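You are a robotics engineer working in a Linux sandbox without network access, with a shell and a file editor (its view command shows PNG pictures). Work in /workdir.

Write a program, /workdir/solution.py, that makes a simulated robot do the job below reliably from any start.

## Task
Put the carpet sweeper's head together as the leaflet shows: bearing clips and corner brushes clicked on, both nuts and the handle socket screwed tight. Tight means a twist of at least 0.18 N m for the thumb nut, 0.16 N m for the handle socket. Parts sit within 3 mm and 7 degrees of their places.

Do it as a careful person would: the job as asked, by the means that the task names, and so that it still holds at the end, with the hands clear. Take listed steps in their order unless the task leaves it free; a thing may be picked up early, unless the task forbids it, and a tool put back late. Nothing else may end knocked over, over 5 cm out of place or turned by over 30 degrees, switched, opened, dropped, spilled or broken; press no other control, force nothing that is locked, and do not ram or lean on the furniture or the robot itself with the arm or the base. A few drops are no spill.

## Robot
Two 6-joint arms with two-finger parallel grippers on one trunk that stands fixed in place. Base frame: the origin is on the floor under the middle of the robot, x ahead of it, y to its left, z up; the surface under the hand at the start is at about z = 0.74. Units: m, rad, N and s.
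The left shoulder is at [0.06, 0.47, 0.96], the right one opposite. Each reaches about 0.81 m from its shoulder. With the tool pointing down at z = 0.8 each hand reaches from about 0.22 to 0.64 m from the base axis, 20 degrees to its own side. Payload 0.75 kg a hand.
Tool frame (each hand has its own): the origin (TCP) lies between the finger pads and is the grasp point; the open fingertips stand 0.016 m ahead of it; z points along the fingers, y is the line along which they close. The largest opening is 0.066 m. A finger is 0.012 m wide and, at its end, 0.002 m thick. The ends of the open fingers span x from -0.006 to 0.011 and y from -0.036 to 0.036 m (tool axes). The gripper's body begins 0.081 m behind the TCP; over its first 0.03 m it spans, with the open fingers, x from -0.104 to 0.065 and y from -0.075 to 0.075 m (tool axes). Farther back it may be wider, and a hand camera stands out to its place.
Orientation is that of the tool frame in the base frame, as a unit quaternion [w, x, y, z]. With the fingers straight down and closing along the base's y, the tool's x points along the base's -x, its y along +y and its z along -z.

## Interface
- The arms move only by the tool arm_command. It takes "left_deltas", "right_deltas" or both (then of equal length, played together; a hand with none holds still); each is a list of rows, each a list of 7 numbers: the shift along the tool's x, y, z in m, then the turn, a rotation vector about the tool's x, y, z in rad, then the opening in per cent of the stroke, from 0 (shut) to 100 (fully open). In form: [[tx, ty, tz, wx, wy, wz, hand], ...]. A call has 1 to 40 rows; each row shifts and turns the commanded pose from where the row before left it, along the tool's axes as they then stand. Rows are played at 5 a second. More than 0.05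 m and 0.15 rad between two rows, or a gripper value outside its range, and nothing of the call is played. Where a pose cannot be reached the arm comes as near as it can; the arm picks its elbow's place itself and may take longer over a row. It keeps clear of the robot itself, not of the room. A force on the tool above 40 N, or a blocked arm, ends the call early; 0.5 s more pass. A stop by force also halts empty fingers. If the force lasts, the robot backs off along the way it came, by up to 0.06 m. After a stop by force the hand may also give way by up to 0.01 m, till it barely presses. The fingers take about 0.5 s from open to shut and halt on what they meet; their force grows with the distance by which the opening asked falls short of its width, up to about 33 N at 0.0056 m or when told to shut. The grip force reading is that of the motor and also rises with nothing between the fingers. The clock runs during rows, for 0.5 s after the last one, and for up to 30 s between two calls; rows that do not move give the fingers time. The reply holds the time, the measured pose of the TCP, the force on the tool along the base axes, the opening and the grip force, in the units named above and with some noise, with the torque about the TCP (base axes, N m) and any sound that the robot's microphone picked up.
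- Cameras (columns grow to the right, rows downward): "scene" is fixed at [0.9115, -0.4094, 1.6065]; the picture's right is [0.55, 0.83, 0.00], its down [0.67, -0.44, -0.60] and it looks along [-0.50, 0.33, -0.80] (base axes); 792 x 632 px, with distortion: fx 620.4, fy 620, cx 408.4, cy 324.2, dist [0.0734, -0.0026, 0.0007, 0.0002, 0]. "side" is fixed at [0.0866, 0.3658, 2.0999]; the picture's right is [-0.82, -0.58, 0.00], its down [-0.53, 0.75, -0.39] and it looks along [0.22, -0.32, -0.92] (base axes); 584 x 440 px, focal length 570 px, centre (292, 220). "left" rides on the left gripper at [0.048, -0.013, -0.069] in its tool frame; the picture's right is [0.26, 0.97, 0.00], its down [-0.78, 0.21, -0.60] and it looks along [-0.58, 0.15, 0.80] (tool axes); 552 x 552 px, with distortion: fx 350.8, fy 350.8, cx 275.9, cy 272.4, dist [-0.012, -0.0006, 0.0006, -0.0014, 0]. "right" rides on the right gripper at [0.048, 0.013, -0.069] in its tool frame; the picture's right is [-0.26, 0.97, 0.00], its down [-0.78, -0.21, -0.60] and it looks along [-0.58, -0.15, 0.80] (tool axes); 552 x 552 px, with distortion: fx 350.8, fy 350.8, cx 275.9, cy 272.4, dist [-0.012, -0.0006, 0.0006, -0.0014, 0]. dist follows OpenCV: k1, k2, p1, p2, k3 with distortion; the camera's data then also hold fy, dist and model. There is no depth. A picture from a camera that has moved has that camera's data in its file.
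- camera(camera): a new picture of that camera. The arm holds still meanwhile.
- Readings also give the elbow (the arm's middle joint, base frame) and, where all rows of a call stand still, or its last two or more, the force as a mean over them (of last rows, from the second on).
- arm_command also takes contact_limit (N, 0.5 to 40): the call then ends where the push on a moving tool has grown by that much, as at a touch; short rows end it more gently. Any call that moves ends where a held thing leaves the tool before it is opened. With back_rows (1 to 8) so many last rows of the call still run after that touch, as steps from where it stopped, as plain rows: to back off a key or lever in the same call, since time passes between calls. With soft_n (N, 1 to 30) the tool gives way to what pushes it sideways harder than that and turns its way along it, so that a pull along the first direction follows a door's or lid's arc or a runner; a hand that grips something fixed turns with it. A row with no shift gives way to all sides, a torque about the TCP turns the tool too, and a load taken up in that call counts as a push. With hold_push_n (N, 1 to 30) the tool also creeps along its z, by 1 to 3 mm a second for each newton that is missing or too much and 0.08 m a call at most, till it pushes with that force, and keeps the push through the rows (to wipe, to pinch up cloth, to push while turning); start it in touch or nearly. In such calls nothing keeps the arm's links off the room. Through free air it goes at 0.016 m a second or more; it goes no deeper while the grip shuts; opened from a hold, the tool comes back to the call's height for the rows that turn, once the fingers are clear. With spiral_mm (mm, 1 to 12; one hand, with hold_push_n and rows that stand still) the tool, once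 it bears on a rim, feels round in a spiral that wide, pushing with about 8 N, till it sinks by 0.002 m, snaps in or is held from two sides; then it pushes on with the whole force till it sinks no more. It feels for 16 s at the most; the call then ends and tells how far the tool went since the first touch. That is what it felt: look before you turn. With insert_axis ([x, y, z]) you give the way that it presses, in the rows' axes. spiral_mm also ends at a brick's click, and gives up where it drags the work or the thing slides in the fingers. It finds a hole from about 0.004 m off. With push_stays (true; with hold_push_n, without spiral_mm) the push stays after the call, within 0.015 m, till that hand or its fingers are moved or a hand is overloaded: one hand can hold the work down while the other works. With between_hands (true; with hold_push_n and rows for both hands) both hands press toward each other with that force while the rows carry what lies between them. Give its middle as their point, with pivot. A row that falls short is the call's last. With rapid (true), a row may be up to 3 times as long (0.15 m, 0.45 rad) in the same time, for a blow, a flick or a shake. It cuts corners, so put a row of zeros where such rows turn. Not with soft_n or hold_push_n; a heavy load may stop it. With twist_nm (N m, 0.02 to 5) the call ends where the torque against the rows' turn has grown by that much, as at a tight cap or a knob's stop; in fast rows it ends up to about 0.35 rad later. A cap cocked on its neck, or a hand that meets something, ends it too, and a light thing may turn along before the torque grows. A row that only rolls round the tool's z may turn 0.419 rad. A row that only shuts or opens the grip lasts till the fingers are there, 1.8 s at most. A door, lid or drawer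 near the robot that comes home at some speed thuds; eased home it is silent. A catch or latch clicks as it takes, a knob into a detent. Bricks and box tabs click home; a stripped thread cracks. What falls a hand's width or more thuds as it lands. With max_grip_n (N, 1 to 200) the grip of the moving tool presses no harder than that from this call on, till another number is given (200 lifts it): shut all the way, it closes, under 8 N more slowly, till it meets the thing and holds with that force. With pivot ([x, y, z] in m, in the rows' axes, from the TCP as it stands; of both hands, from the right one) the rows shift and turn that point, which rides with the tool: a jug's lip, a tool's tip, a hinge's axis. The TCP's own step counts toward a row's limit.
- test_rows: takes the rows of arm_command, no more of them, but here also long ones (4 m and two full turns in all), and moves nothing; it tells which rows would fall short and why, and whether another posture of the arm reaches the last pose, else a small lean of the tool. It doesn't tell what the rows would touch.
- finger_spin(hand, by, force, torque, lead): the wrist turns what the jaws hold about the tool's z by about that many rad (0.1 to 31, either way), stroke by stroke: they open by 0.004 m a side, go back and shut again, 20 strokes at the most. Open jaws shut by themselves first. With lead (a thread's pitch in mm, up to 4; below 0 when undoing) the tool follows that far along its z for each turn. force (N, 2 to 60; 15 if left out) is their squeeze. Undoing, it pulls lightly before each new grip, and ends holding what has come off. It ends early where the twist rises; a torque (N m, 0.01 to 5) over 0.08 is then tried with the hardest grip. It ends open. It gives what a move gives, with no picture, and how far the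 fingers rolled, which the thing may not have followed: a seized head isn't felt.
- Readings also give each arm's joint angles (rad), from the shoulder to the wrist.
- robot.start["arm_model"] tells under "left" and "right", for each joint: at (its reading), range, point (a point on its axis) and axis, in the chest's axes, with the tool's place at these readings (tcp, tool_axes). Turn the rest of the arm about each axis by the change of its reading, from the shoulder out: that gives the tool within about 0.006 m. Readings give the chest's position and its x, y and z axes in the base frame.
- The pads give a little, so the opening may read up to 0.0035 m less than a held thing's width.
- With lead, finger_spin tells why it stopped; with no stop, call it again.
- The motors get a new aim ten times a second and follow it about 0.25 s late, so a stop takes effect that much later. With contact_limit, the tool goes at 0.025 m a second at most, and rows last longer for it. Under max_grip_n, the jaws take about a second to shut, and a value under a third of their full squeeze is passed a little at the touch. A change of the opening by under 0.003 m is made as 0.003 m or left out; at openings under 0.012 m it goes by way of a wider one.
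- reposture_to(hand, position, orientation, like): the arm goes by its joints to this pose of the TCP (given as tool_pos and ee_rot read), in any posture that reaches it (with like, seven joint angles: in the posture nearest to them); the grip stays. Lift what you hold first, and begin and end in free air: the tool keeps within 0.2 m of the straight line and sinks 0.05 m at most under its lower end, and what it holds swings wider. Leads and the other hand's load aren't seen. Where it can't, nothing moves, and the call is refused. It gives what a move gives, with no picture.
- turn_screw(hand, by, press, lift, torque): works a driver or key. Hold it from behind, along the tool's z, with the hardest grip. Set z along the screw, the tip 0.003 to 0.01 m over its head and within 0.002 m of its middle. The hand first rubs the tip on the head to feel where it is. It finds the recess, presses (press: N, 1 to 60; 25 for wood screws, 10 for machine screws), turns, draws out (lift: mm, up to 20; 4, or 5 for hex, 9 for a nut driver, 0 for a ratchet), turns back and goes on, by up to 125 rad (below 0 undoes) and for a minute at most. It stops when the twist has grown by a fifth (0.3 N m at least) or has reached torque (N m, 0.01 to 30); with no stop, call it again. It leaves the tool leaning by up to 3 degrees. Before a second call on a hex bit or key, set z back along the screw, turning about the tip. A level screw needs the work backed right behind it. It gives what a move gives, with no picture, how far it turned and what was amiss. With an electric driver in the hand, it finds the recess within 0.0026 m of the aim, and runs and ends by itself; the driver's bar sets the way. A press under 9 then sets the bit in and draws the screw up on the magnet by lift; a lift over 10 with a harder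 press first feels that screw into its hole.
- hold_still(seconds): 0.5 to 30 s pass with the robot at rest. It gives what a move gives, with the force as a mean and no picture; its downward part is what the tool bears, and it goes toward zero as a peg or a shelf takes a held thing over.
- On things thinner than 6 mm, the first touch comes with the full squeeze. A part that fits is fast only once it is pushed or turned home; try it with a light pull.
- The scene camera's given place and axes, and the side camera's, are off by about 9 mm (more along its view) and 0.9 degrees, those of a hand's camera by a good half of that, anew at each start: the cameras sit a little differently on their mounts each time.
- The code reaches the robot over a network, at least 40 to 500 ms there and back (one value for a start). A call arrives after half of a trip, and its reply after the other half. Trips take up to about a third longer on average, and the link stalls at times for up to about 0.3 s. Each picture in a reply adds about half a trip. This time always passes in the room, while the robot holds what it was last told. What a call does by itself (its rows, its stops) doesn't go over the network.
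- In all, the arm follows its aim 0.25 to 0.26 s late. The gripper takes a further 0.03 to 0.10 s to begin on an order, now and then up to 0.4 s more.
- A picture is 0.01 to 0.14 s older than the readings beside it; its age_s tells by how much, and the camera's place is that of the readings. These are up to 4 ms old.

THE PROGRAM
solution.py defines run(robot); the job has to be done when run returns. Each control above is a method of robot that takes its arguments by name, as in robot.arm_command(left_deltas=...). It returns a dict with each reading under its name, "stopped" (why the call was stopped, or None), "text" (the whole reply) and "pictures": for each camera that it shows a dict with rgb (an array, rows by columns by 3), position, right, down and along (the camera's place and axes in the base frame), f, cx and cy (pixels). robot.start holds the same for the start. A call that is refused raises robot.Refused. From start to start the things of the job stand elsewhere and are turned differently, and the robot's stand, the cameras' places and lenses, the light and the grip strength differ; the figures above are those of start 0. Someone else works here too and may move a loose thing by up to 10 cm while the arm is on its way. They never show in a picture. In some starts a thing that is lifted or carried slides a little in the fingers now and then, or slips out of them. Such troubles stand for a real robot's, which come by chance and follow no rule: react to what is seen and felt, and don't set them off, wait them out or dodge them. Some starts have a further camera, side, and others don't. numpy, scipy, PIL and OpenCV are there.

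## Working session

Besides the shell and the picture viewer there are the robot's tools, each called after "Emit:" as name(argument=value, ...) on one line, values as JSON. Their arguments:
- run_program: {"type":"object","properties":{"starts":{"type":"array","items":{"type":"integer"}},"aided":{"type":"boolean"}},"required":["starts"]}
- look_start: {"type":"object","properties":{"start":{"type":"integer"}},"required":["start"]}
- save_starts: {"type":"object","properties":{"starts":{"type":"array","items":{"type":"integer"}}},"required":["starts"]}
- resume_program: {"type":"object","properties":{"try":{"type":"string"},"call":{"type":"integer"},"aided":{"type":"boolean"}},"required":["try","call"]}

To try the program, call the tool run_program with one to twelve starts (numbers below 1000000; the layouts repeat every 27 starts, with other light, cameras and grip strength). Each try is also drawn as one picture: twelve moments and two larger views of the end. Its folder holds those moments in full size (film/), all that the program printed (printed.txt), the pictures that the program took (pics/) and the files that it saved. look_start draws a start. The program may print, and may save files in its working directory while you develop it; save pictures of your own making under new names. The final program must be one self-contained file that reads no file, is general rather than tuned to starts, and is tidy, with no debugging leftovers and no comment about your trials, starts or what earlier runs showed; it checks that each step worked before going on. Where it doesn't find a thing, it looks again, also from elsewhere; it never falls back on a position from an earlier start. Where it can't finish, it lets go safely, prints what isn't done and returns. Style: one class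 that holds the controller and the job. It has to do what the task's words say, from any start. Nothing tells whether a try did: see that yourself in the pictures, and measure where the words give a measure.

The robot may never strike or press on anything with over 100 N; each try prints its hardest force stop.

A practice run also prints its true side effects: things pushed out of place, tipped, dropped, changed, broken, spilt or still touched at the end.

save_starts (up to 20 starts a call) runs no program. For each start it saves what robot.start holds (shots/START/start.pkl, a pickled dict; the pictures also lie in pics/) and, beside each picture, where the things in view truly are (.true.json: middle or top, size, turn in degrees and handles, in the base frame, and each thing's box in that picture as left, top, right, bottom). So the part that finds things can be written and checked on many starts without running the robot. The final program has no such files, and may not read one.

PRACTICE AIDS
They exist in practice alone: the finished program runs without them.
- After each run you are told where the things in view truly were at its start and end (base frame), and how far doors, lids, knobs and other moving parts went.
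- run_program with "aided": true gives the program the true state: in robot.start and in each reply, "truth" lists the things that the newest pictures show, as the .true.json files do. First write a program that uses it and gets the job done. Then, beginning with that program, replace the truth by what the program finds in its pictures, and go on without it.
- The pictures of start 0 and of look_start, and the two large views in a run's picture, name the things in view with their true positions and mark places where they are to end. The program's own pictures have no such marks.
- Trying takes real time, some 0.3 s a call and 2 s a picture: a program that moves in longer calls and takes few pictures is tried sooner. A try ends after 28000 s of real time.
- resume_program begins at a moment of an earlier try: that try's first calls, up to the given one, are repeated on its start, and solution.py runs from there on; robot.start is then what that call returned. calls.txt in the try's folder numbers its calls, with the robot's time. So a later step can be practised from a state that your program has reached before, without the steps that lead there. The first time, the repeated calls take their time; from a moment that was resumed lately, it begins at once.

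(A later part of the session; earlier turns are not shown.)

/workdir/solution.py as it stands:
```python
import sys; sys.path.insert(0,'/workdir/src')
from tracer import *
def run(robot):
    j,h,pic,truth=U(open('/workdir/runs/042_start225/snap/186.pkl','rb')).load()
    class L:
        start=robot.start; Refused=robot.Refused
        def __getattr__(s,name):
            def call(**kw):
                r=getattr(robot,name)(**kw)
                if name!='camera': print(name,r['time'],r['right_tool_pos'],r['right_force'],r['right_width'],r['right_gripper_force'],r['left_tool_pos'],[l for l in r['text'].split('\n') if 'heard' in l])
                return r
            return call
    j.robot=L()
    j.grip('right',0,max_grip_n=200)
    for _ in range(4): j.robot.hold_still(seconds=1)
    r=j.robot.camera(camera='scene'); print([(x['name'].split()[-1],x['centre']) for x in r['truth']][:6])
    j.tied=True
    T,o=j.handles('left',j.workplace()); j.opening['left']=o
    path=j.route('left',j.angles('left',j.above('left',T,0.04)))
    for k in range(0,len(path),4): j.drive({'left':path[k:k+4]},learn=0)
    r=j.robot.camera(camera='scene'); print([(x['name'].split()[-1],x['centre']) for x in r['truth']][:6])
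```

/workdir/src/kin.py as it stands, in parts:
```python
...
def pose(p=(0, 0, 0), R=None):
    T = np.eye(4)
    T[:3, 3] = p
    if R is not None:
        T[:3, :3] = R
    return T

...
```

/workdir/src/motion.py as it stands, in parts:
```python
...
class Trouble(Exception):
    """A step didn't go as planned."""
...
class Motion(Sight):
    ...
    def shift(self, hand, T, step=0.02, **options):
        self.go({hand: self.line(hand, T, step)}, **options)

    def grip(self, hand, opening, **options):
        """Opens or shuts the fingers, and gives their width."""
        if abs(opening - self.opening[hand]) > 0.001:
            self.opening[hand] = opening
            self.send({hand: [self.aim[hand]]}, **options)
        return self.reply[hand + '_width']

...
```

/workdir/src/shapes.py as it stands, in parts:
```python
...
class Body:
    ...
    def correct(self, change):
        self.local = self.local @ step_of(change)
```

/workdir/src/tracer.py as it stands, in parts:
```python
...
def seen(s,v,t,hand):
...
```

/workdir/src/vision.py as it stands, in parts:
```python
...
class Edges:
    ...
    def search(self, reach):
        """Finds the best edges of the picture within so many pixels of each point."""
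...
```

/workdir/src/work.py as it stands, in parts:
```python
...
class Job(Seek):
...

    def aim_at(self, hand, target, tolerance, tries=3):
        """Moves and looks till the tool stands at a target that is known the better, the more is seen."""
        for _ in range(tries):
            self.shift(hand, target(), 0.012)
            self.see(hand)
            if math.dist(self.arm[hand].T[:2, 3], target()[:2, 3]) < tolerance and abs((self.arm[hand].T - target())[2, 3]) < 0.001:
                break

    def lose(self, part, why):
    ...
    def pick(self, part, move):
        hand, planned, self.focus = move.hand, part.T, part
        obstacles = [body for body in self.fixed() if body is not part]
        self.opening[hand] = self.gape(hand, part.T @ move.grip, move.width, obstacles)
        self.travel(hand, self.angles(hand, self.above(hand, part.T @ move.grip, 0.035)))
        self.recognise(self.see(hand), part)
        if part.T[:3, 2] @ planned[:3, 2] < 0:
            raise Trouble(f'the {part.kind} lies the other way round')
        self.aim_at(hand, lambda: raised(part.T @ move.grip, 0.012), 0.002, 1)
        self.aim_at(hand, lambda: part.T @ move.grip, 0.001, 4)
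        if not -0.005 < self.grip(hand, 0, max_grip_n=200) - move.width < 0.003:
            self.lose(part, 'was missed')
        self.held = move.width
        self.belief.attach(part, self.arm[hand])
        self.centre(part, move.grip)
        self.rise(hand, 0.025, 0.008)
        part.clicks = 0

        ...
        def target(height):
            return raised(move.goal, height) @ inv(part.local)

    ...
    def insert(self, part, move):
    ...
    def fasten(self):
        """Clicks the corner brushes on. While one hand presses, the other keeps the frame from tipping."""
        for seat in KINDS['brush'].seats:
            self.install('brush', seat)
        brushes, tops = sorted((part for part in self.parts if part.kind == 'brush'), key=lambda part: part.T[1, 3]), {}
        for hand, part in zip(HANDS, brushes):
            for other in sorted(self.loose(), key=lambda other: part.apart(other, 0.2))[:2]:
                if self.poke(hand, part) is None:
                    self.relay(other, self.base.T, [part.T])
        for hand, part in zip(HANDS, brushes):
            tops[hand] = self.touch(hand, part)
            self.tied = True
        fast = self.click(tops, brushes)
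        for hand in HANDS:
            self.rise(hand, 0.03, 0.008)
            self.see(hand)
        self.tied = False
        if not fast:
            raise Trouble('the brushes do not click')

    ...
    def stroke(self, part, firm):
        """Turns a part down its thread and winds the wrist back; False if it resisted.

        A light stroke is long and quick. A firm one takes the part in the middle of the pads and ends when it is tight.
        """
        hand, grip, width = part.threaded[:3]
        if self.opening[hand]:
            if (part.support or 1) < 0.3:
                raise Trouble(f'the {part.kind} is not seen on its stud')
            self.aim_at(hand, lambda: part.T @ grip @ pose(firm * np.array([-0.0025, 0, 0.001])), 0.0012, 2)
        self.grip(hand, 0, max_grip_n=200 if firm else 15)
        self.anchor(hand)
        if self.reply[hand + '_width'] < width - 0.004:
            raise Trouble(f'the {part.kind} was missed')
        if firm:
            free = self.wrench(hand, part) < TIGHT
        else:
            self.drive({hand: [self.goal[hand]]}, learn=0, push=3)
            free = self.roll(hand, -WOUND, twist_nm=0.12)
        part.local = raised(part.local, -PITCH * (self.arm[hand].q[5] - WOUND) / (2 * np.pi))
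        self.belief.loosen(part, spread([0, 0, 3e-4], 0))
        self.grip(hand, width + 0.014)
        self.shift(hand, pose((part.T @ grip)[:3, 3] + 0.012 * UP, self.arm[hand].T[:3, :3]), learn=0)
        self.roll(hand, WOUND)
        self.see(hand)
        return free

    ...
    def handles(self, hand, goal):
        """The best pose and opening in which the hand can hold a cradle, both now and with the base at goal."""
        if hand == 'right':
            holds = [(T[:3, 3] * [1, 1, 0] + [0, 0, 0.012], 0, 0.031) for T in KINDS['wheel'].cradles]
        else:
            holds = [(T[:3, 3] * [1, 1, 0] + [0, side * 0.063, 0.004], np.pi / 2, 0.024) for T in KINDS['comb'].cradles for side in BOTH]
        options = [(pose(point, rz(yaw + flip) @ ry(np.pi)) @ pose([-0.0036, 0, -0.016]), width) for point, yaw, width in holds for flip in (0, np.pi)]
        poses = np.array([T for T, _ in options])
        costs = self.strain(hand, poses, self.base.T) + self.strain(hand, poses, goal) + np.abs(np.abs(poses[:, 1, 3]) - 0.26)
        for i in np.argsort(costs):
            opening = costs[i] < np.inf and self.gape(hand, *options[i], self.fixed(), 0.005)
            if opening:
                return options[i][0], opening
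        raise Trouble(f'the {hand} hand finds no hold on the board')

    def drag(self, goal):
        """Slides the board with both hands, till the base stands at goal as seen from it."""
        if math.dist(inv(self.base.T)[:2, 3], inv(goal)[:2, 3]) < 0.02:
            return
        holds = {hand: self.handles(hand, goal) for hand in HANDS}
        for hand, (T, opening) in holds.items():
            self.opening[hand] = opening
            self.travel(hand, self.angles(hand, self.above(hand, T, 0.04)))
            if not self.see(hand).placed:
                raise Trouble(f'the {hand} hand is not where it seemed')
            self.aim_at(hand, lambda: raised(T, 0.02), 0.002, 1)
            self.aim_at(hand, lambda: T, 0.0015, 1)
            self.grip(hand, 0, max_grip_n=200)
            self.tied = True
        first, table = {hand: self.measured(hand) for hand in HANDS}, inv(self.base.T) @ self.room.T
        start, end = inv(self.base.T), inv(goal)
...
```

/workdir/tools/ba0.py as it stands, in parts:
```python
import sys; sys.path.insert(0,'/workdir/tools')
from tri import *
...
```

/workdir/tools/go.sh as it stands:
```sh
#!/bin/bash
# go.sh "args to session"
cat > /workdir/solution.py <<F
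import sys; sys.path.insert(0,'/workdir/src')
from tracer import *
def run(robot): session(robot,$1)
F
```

```bash
cd /workdir; python - <<'E'
import glob,re
tot=0
for f in sorted(glob.glob('runs/0*/trace.txt')):
    L=open(f).read().split('\n'); txt='\n'.join(L)
    if 'DROP' in txt: continue
    steps=re.findall(r'== step (\d+)',txt)
    if len(steps)>15: tot+=1
    last=None; n=0
    for i,l in enumerate(L):
        m=re.search(r' pick (\w+)@',l)
        if m: last=m[1]; n+=1
        if '!!' in l and 'left the tool' in l:
            ad=next((re.sub(r'\s+',' ',x)[:70] for x in L[i:] if ' adopt ' in x or 'step' in x),None)
            prev=next(re.sub(r'\s+',' ',x)[:60] for x in L[i-1::-1] if x.strip())
            print(f[5:-10],'pick',n,last,'|',prev,'|',re.search(r'row \d+',l)[0],'|',ad,'| end',steps[-1] if steps else None)
print(tot,'long runs')
E
```

```text
023_start5 pick 25 brush |  698 1243 insert brush@[-80. 126. 46.]t4 r>[-80. 127. 26.]SE | row 17 | 1120 2302 Traceback (most recent call last): | b,i+1,G['n']),f'snap/st | end 14
023_start7 pick 28 hood |  617 1061 grip r 0.0 -> 33.3 | row 6 |  626 1082 adopt hood [-20. 279. 24.]  | end 16
023_start7 pick 29 hood |  636 1102 grip r 0.0 -> 33.3 | row 6 |  645 1122 adopt hood [-21. 278. 24.]  | end 16
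028_start0 pick 1 nut |  441 683 EXP aim -1.10 q6 -1.11 [0.03, -0.2, 0.22] [-7.6, -1 | row 3 |  457 701 work.py", line 136, in confirm | raise Trouble(f'the {part.ki | end None
030_start0 pick 1 nut |  462 747 grip r 0.0 -> 25.7 | row 28 |  469 764 == step 20 call 469 | end 20
033_start101 pick 25 nut |  668 1046 grip r 0.0 -> 25.7 | row 6 |  679 1063 adopt nut [ 28. -169. 8.]  | end 22
033_start101 pick 28 socket |  924 1432 put socket@[-177. -252. 36.]t90 r>[-122. -226. 12. | row 9 |  935 1447 adopt socket [-152. -243. 12.]  | end 22Traceback (most recent call last):
  File "<stdin>", line 15, in <module>
TypeError: 'NoneType' object is not subscriptable
```

```bash
cd /workdir; python - <<'E'
import glob,re
tot=0
for f in sorted(glob.glob('runs/0[34]*/trace.txt')):
    L=open(f).read().split('\n'); txt='\n'.join(L)
    if 'DROP' in txt or f<'runs/033': continue
    steps=re.findall(r'== step (\d+)',txt)
    if len(steps)>15: tot+=1
    last=None; n=0
    for i,l in enumerate(L):
        m=re.search(r' pick (\w+)@',l)
        if m: last=m[1]; n+=1
        if '!!' in l and 'left the tool' in l:
            ad=next((re.sub(r'\s+',' ',x)[:50] for x in L[i:] if ' adopt ' in x or 'step' in x),None)
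            prev=next(re.sub(r'\s+',' ',x)[:50] for x in L[i-1::-1] if x.strip())
            print(f[5:-10],'pick',n,last,'|',prev,'|',re.findall(r'row \d+',l),'|',ad,'| end',steps[-1] if steps else None)
print(tot,'long runs')
E
```

```text
033_start101 pick 25 nut |  668 1046 grip r 0.0 -> 25.7 | ['row 6'] |  679 1063 adopt nut [ 28. -169. 8.]  | end 22
033_start101 pick 28 socket |  924 1432 put socket@[-177. -252. 36.]t90 r>[-122. | ['row 9'] |  935 1447 adopt socket [-152. -243. 12.]  | end 22
033_start110 pick 25 nut |  769 1149 !! arm_command stopped in row 6 (right h | [] |  787 1167 == step 20 call 787 | end 22
040_start204 pick 27 nut |  812 1371 grip r 0.0 -> 25.2 | ['row 6'] |  833 1396 == step 20 call 833 | end 22
040_start205 pick 27 comb |  920 1757 grip r 0.0 -> 5.7 | ['row 5'] |  922 1761 xception, another exception occurred: |  | end 12
040_start206 pick 2 nut |  109 214 put nut@[-214. 54. 32.]t0 r>[ -10. -162.  | ['row 11'] |  120 231 adopt nut [-59. -88. 35.] 0.0050 | end 22
040_start206 pick 28 nut |  803 1395 see r S0.70 b0.75 f0.62  | ['row 1'] |  859 1478 == step 20 call 859 | end 22
040_start210 pick 23 comb |  613 1156 grip r 0.0 -> 6.1 | ['row 3'] |  621 1166 adopt comb [-145. 160. 23.] 0.0007 | end 13
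040_start210 pick 27 comb |  771 1470 grip r 0.0 -> 6.1 | ['row 3'] |  773 1473 xception, another exception occurred: |  | end 13
040_start211 pick 27 nut |  732 1370 see r S0.60 b0.61 f0.50  | ['row 1'] |  803 1482 == step 20 call 803 | end 22
041_start205 pick 27 nut |  807 1437 grip r 0.0 -> 25.7 | ['row 6'] |  832 1469 == step 20 call 832 | end 22
041_start210 pick 28 nut |  834 1534 grip r 0.0 -> 25.1 | ['row 2'] |  910 1632 == step 20 call 910 | end 22
041_start212 pick 29 hood |  742 1255 shift r miss [-1.1 -1.2 -5.8] F [ 0. -1. | ['row 8'] |  754 1278 adopt hood [-11. 232. 42.] 0.0050 | end 22
041_start214 pick 26 nut | 1130 1762 grip r 0.0 -> 25.5 | ['row 7'] | 1157 1789 == step 20 call 1157 | end 22
041_start216 pick 27 nut |  762 1159 grip r 0.0 -> 25.2 | [] |  805 1211 == step 20 call 805 | end 22
041_start217 pick 15 wheel |  457 912 shift r miss [-1. -0.6 -0.3] F [-1. -1. - | ['row 13'] |  480 962 adopt wheel [50. 17. 28.] 0.0050 | end 22
042_start220 pick 4 nut |  148 266 put nut@[-249. -38. 26.]t14 r>[-154. -194 | ['row 8'] |  159 281 adopt nut [-180. -134. 8.] 0.0020 | end 22
042_start221 pick 4 nut |  122 210 grip r 0.0 -> 25.8 | ['row 6'] |  134 232 adopt nut [-256. -24. -0.] 0.0020 | end 22
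042_start221 pick 26 nut |  758 1182 see r S0.64 b0.73 f0.48  | ['row 1'] |  799 1233 == step 20 call 799 | end 22
042_start223 pick 27 hood |  753 1135 grip r 0.0 -> 33.4 | ['row 6'] |  765 1157 adopt hood [-18. 276. 25.] 0.0020 | end 22
31 long runs
```

```bash
cd /workdir; grep -h -A0 "^ *[0-9]* *[0-9]*  grip [lr] 0.0" runs/042_*/trace.txt | awk '{print $4,$NF}' | sort | uniq -c | head -30; python - <<'E'
import sys; sys.path.insert(0,'/workdir/tools'); from sub import sub
sub('work','''    def aim_at(self, hand, target, tolerance, tries=3):
        """Moves and looks till the tool stands at a target that is known the better, the more is seen."""
        for _ in range(tries):
            self.shift(hand, target(), 0.012)
            self.see(hand)
            if math.dist(self.arm[hand].T[:2, 3], target()[:2, 3]) < tolerance and abs((self.arm[hand].T - target())[2, 3]) < 0.001:
                break
''','''    def aim_at(self, hand, target, aside, tries, below=0.001):
        """Moves and looks till the tool stands no farther aside of and below a target, which each look may correct."""
        for _ in range(tries):
            self.shift(hand, target(), 0.012)
            self.see(hand)
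            x, y, z = (self.arm[hand].T - target())[:3, 3]
            if math.hypot(x, y) < aside and -below < z < 0.001:
                break
''')
sub('work',"pose(firm * np.array([-0.0025, 0, 0.001])), 0.0012, 2)","pose(firm * np.array([-0.0025, 0, 0.001])), 0.0015, 3, 0.004)")
sub('work',"""                return options[i][0], opening
""","""                return *options[i], opening
""")
sub('work','''"""The best pose and opening in which the hand can hold a cradle, both now and with the base at goal."""''',
'''"""The best pose in which the hand can hold a cradle, both now and with the base at goal; its width and the opening."""''')
sub('work',"""        for hand, (T, opening) in holds.items():
            self.opening[hand] = opening
""","""        for hand, (T, _, opening) in holds.items():
            self.opening[hand] = opening
""")
sub('work',"""            self.grip(hand, 0, max_grip_n=200)
            self.tied = True
        first, table""","""            self.tied = True
        for hand, (_, width, _) in holds.items():
            if abs(self.grip(hand, 0, max_grip_n=200) - width) > 0.005:
                raise Trouble(f'the {hand} hand has missed its hold on the board')
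        first, table""")
sub('work',"""        for hand, (T, opening) in holds.items():
            self.grip(hand, opening)""","""        for hand, (_, _, opening) in holds.items():
            self.grip(hand, opening)""")
E
grep -n "aim_at" src/*.py | cut -c1-170
```

```text
     40  --
      1 l 12.5
      2 l 23.7
     13 l 23.8
      2 l 23.9
      1 l 24.0
      8 r 30.7
      8 r 30.8
      3 r 30.9
      3 r 31.0
src/work.py:22:    def aim_at(self, hand, target, aside, tries, below=0.001):
src/work.py:60:        self.aim_at(hand, lambda: raised(part.T @ move.grip, 0.012), 0.002, 1)
src/work.py:61:        self.aim_at(hand, lambda: part.T @ move.grip, 0.001, 4)
src/work.py:96:        self.aim_at(hand, lambda: target(0.005), 0.003, 1)
src/work.py:158:        self.aim_at(move.hand, lambda: self.over(part, move.seat, KINDS[part.kind].entry + 0.003), 0.0008, 2)
src/work.py:224:        self.aim_at(hand, lambda: pose(part.T[:3, 3] + 0.005 * UP) @ poke, 0.0012, 2)
src/work.py:293:            self.aim_at(hand, lambda: part.T @ grip @ pose(firm * np.array([-0.0025, 0, 0.001])), 0.0015, 3, 0.004)
src/work.py:353:            self.aim_at(hand, lambda: raised(T, 0.02), 0.002, 1)
src/work.py:354:            self.aim_at(hand, lambda: T, 0.0015, 1)
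```

```bash
cd /workdir; python - <<'E'
import glob,re,collections,numpy as np
R=collections.defaultdict(list)
for f in sorted(glob.glob('runs/042*/trace.txt')):
    if '225' in f: continue
    cur=None
    for l in open(f):
        m=re.search(r' pick (\w+)@',l)
        if m: cur=(m[1],[])
        elif cur and 'shift' in l: cur[1].append([float(x) for x in re.search(r'miss \[(.*?)\]',l)[1].split()])
        elif cur and ' grip ' in l: R[cur[0]].append(cur[1][1:]); cur=None
        elif 'TROUBLE' in l: cur=None
for k,v in R.items():
    last=np.array([x[-1] for x in v]); first=np.array([x[0] for x in v])
    print(k,len(v),np.bincount([len(x) for x in v]),'first z',np.percentile(first[:,2],[0,10,50,90,100]).round(1),'last z',np.percentile(last[:,2],[0,10,50,90,100]).round(1),'xy',np.percentile(np.hypot(*last[:,:2].T),[50,90,100]).round(1))
E
```

```text
socket 19 [ 0 14  0  3  2] first z [-1.1 -0.4 -0.1  0.4  0.8] last z [-0.8 -0.6 -0.2  0.4  0.8] xy [0.4 1.1 1.7]
brush 32 [ 0 25  4  1  2] first z [-1.2 -1.1 -0.2  0.3  0.9] last z [-1.1 -0.4  0.   0.6  1. ] xy [0.5 0.8 0.9]
nut 33 [ 0 20  5  2  6] first z [-2.7 -0.9  0.   0.6  1.9] last z [-0.9 -0.7  0.1  0.7  1.8] xy [0.7 1.1 1.4]
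roller 10 [0 5 4 0 1] first z [-2.1 -1.5  0.2  1.5  1.5] last z [-1.5 -0.7  0.1  0.4  0.7] xy [0.4 1.  1.4]
clip 53 [ 0 40 10  2  1] first z [-1.5 -0.8 -0.1  0.4  1.1] last z [-1.5 -0.8 -0.2  0.4  0.6] xy [0.6 0.9 1.4]
wheel 36 [ 0 30  3  2  1] first z [-1.1 -0.5  0.2  0.7  1.1] last z [-0.8 -0.4  0.2  0.7  2. ] xy [0.5 1.  2. ]
pan 40 [ 0 31  4  2  3] first z [-1.9 -1.1 -0.   0.8  1.4] last z [-1.1 -0.8 -0.   0.5  1.2] xy [0.6 1.  1.6]
comb 19 [ 0 15  3  0  1] first z [-2.3 -0.7  0.3  1.1  1.2] last z [-1.8 -0.6  0.1  0.9  1.2] xy [0.4 0.8 0.8]
hood 21 [ 0 13  2  0  6] first z [-0.8 -0.4  0.7  1.7  2.4] last z [-0.8 -0.4  0.7  1.9  2.2] xy [0.6 1.  1.4]
yoke 9 [0 8 1] first z [-0.8 -0.5 -0.2  0.8  1. ] last z [-0.8 -0.7 -0.3  0.8  1. ] xy [0.6 0.6 0.7]
```

```bash
cd /workdir; sed -i "/told/d" tools/build.py; python tools/build.py; python -m pyflakes solution.py 2>&1 | head; python -c "import solution"; wc solution.py; awk 'length>140' solution.py | wc -l; cp solution.py keep/built_044.py
```

```text
python3.13: No module named pyflakes
  2166  14837 116442 solution.py
7
```

Emit:
run_program(starts=[229,230])

```text
start 229: the program ran to its end; ended at 1501 s after 1050 calls; force stops 0; side effects: none; picture: runs/044_start229/film.png
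truly, at the start (base frame, m): brush roller middle [0.67, -0.335, 0.773], turned 0.0 degrees; sweeper wheel middle [0.579, -0.245, 0.773], turned 0.0 degrees; sweeper wheel middle [0.579, -0.303, 0.773], turned 0.0 degrees; fluff pan middle [0.47, 0.289, 0.771], turned 79.0 degrees; brush comb middle [0.465, 0.135, 0.771], turned -90.0 degrees; sweeper wheel middle [0.579, -0.361, 0.773], turned 0.0 degrees; sweeper wheel middle [0.579, -0.419, 0.773], turned 0.0 degrees; fluff pan middle [0.381, 0.29, 0.771], turned 106.0 degrees; brush comb middle [0.405, 0.135, 0.771], turned -90.0 degrees; sweeper hood middle [0.62, 0.275, 0.772], turned -90.0 degrees; handle yoke middle [0.465, -0.085, 0.775], turned 0.0 degrees; bearing clip middle [0.634, -0.219, 0.752], turned -55.0 degrees; corner brush middle [0.415, -0.275, 0.759], turned -90.0 degrees; thumb nut middle [0.363, 0.055, 0.751], turned -56.0 degrees; bearing clip middle [0.491, -0.216, 0.752], turned -74.0 degrees; corner brush middle [0.505, -0.425, 0.759], turned 65.0 degrees
truly, at the end (base frame, m): brush roller middle [0.61, -0.03, 0.775], turned 0.0 degrees; sweeper wheel middle [0.642, 0.055, 0.775], turned 0.0 degrees; sweeper wheel middle [0.578, 0.055, 0.775], turned 1.0 degrees; fluff pan middle [0.558, -0.029, 0.783], turned 90.0 degrees; brush comb middle [0.637, -0.029, 0.785], turned -90.0 degrees; sweeper wheel middle [0.643, -0.114, 0.775], turned 0.0 degrees; sweeper wheel middle [0.579, -0.115, 0.775], turned 0.0 degrees; fluff pan middle [0.662, -0.029, 0.783], turned 90.0 degrees; brush comb middle [0.585, -0.03, 0.785], turned -90.0 degrees; sweeper hood middle [0.61, -0.03, 0.799], turned -90.0 degrees; handle yoke middle [0.611, -0.03, 0.841], turned 90.0 degrees; bearing clip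 middle [0.611, 0.042, 0.79], turned 90.0 degrees; corner brush middle [0.53, 0.098, 0.774], turned -46.0 degrees; thumb nut middle [0.691, -0.029, 0.839], turned 41.0 degrees; bearing clip middle [0.611, -0.101, 0.79], turned 90.0 degrees; corner brush middle [0.531, -0.156, 0.774], turned 65.0 degrees
Setback: the brush lies otherwise than it seemed.
The sweeper is put together.

start 230: the program ran to its end; ended at 1514 s after 1037 calls; force stops 0; side effects: none; picture: runs/044_start230/film.png
truly, at the start (base frame, m): brush roller middle [0.62, -0.335, 0.773], turned 0.0 degrees; sweeper wheel middle [0.529, -0.245, 0.773], turned 0.0 degrees; sweeper wheel middle [0.529, -0.303, 0.773], turned 0.0 degrees; fluff pan middle [0.464, 0.243, 0.771], turned -90.0 degrees; brush comb middle [0.415, 0.135, 0.771], turned -90.0 degrees; sweeper wheel middle [0.529, -0.361, 0.773], turned 0.0 degrees; sweeper wheel middle [0.529, -0.419, 0.773], turned 0.0 degrees; fluff pan middle [0.346, 0.412, 0.771], turned 98.0 degrees; brush comb middle [0.355, 0.135, 0.771], turned -90.0 degrees; sweeper hood middle [0.608, 0.319, 0.772], turned -95.0 degrees; handle yoke middle [0.415, -0.085, 0.775], turned 0.0 degrees; bearing clip middle [0.404, -0.314, 0.752], turned 70.0 degrees; corner brush middle [0.429, -0.417, 0.759], turned 146.0 degrees; thumb nut middle [0.303, 0.065, 0.747], turned -58.0 degrees; bearing clip middle [0.652, -0.182, 0.752], turned -3.0 degrees; corner brush middle [0.329, -0.44, 0.759], turned -136.0 degrees
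truly, at the end (base frame, m): brush roller middle [0.556, -0.025, 0.775], turned 0.0 degrees; fluff pan middle [0.609, -0.025, 0.783], turned -90.0 degrees; brush comb middle [0.584, -0.024, 0.785], turned -90.0 degrees; sweeper wheel middle [0.525, -0.11, 0.775], turned 0.0 degrees; fluff pan middle [0.506, -0.024, 0.783], turned 90.0 degrees; brush comb middle [0.53, -0.025, 0.785], turned -90.0 degrees; sweeper hood middle [0.556, -0.026, 0.799], turned -90.0 degrees; handle yoke middle [0.556, -0.025, 0.841], turned 90.0 degrees; bearing clip middle [0.557, -0.096, 0.79], turned 90.0 degrees; corner brush middle [0.477, -0.152, 0.774], turned -153.0 degrees; thumb nut middle [0.477, -0.025, 0.839], turned -56.0 degrees; bearing clip middle [0.557, 0.047, 0.79], turned 90.0 degrees; corner brush middle [0.477, 0.102, 0.774], turned 88.0 degrees; thumb nut middle [0.637, -0.025, 0.839], turned 136.0 degrees; handle socket middle [0.556, -0.025, 0.884], turned -140.0 degrees; yellow t-shirt middle [0.699, 0.542, 0.772], its own corners (two of the hem, then the upper outer ends) [[0.695, 0.621, 0.741], [0.703, 0.549, 0.741], [0.601, 0.493, 0.741], [0.776, 0.597, 0.741]], the middle of its top edge [0.676, 0.458, 0.745], 20% lying open
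The sweeper is put together.
```

```bash
cd /workdir; ls runs | tail -4; diff solution.py keep/built_044.py && echo same
```

```text
042_start240
043_start225
044_start229
044_start230
same
```

View /workdir/runs/044_start230/film.png

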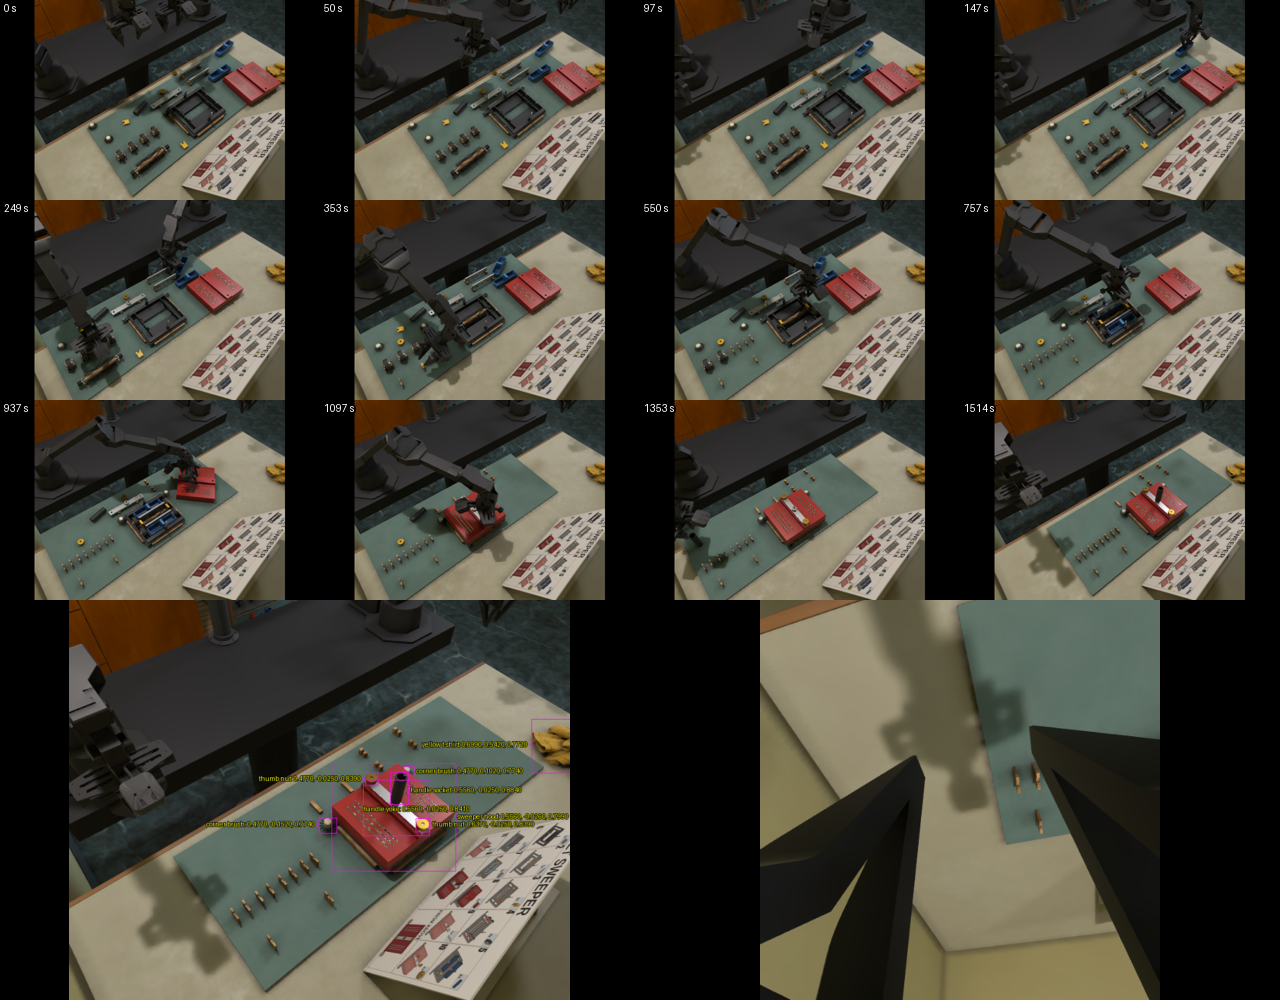

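```bash
cd /workdir; rm -rf runs/03[0-9]_*/pics runs/02*/pics; tools/go.sh "minutes=100,setbacks=12"; df -h /workdir | tail -1
```

```text
/dev/vda        252G   21G   61G  25% /
```

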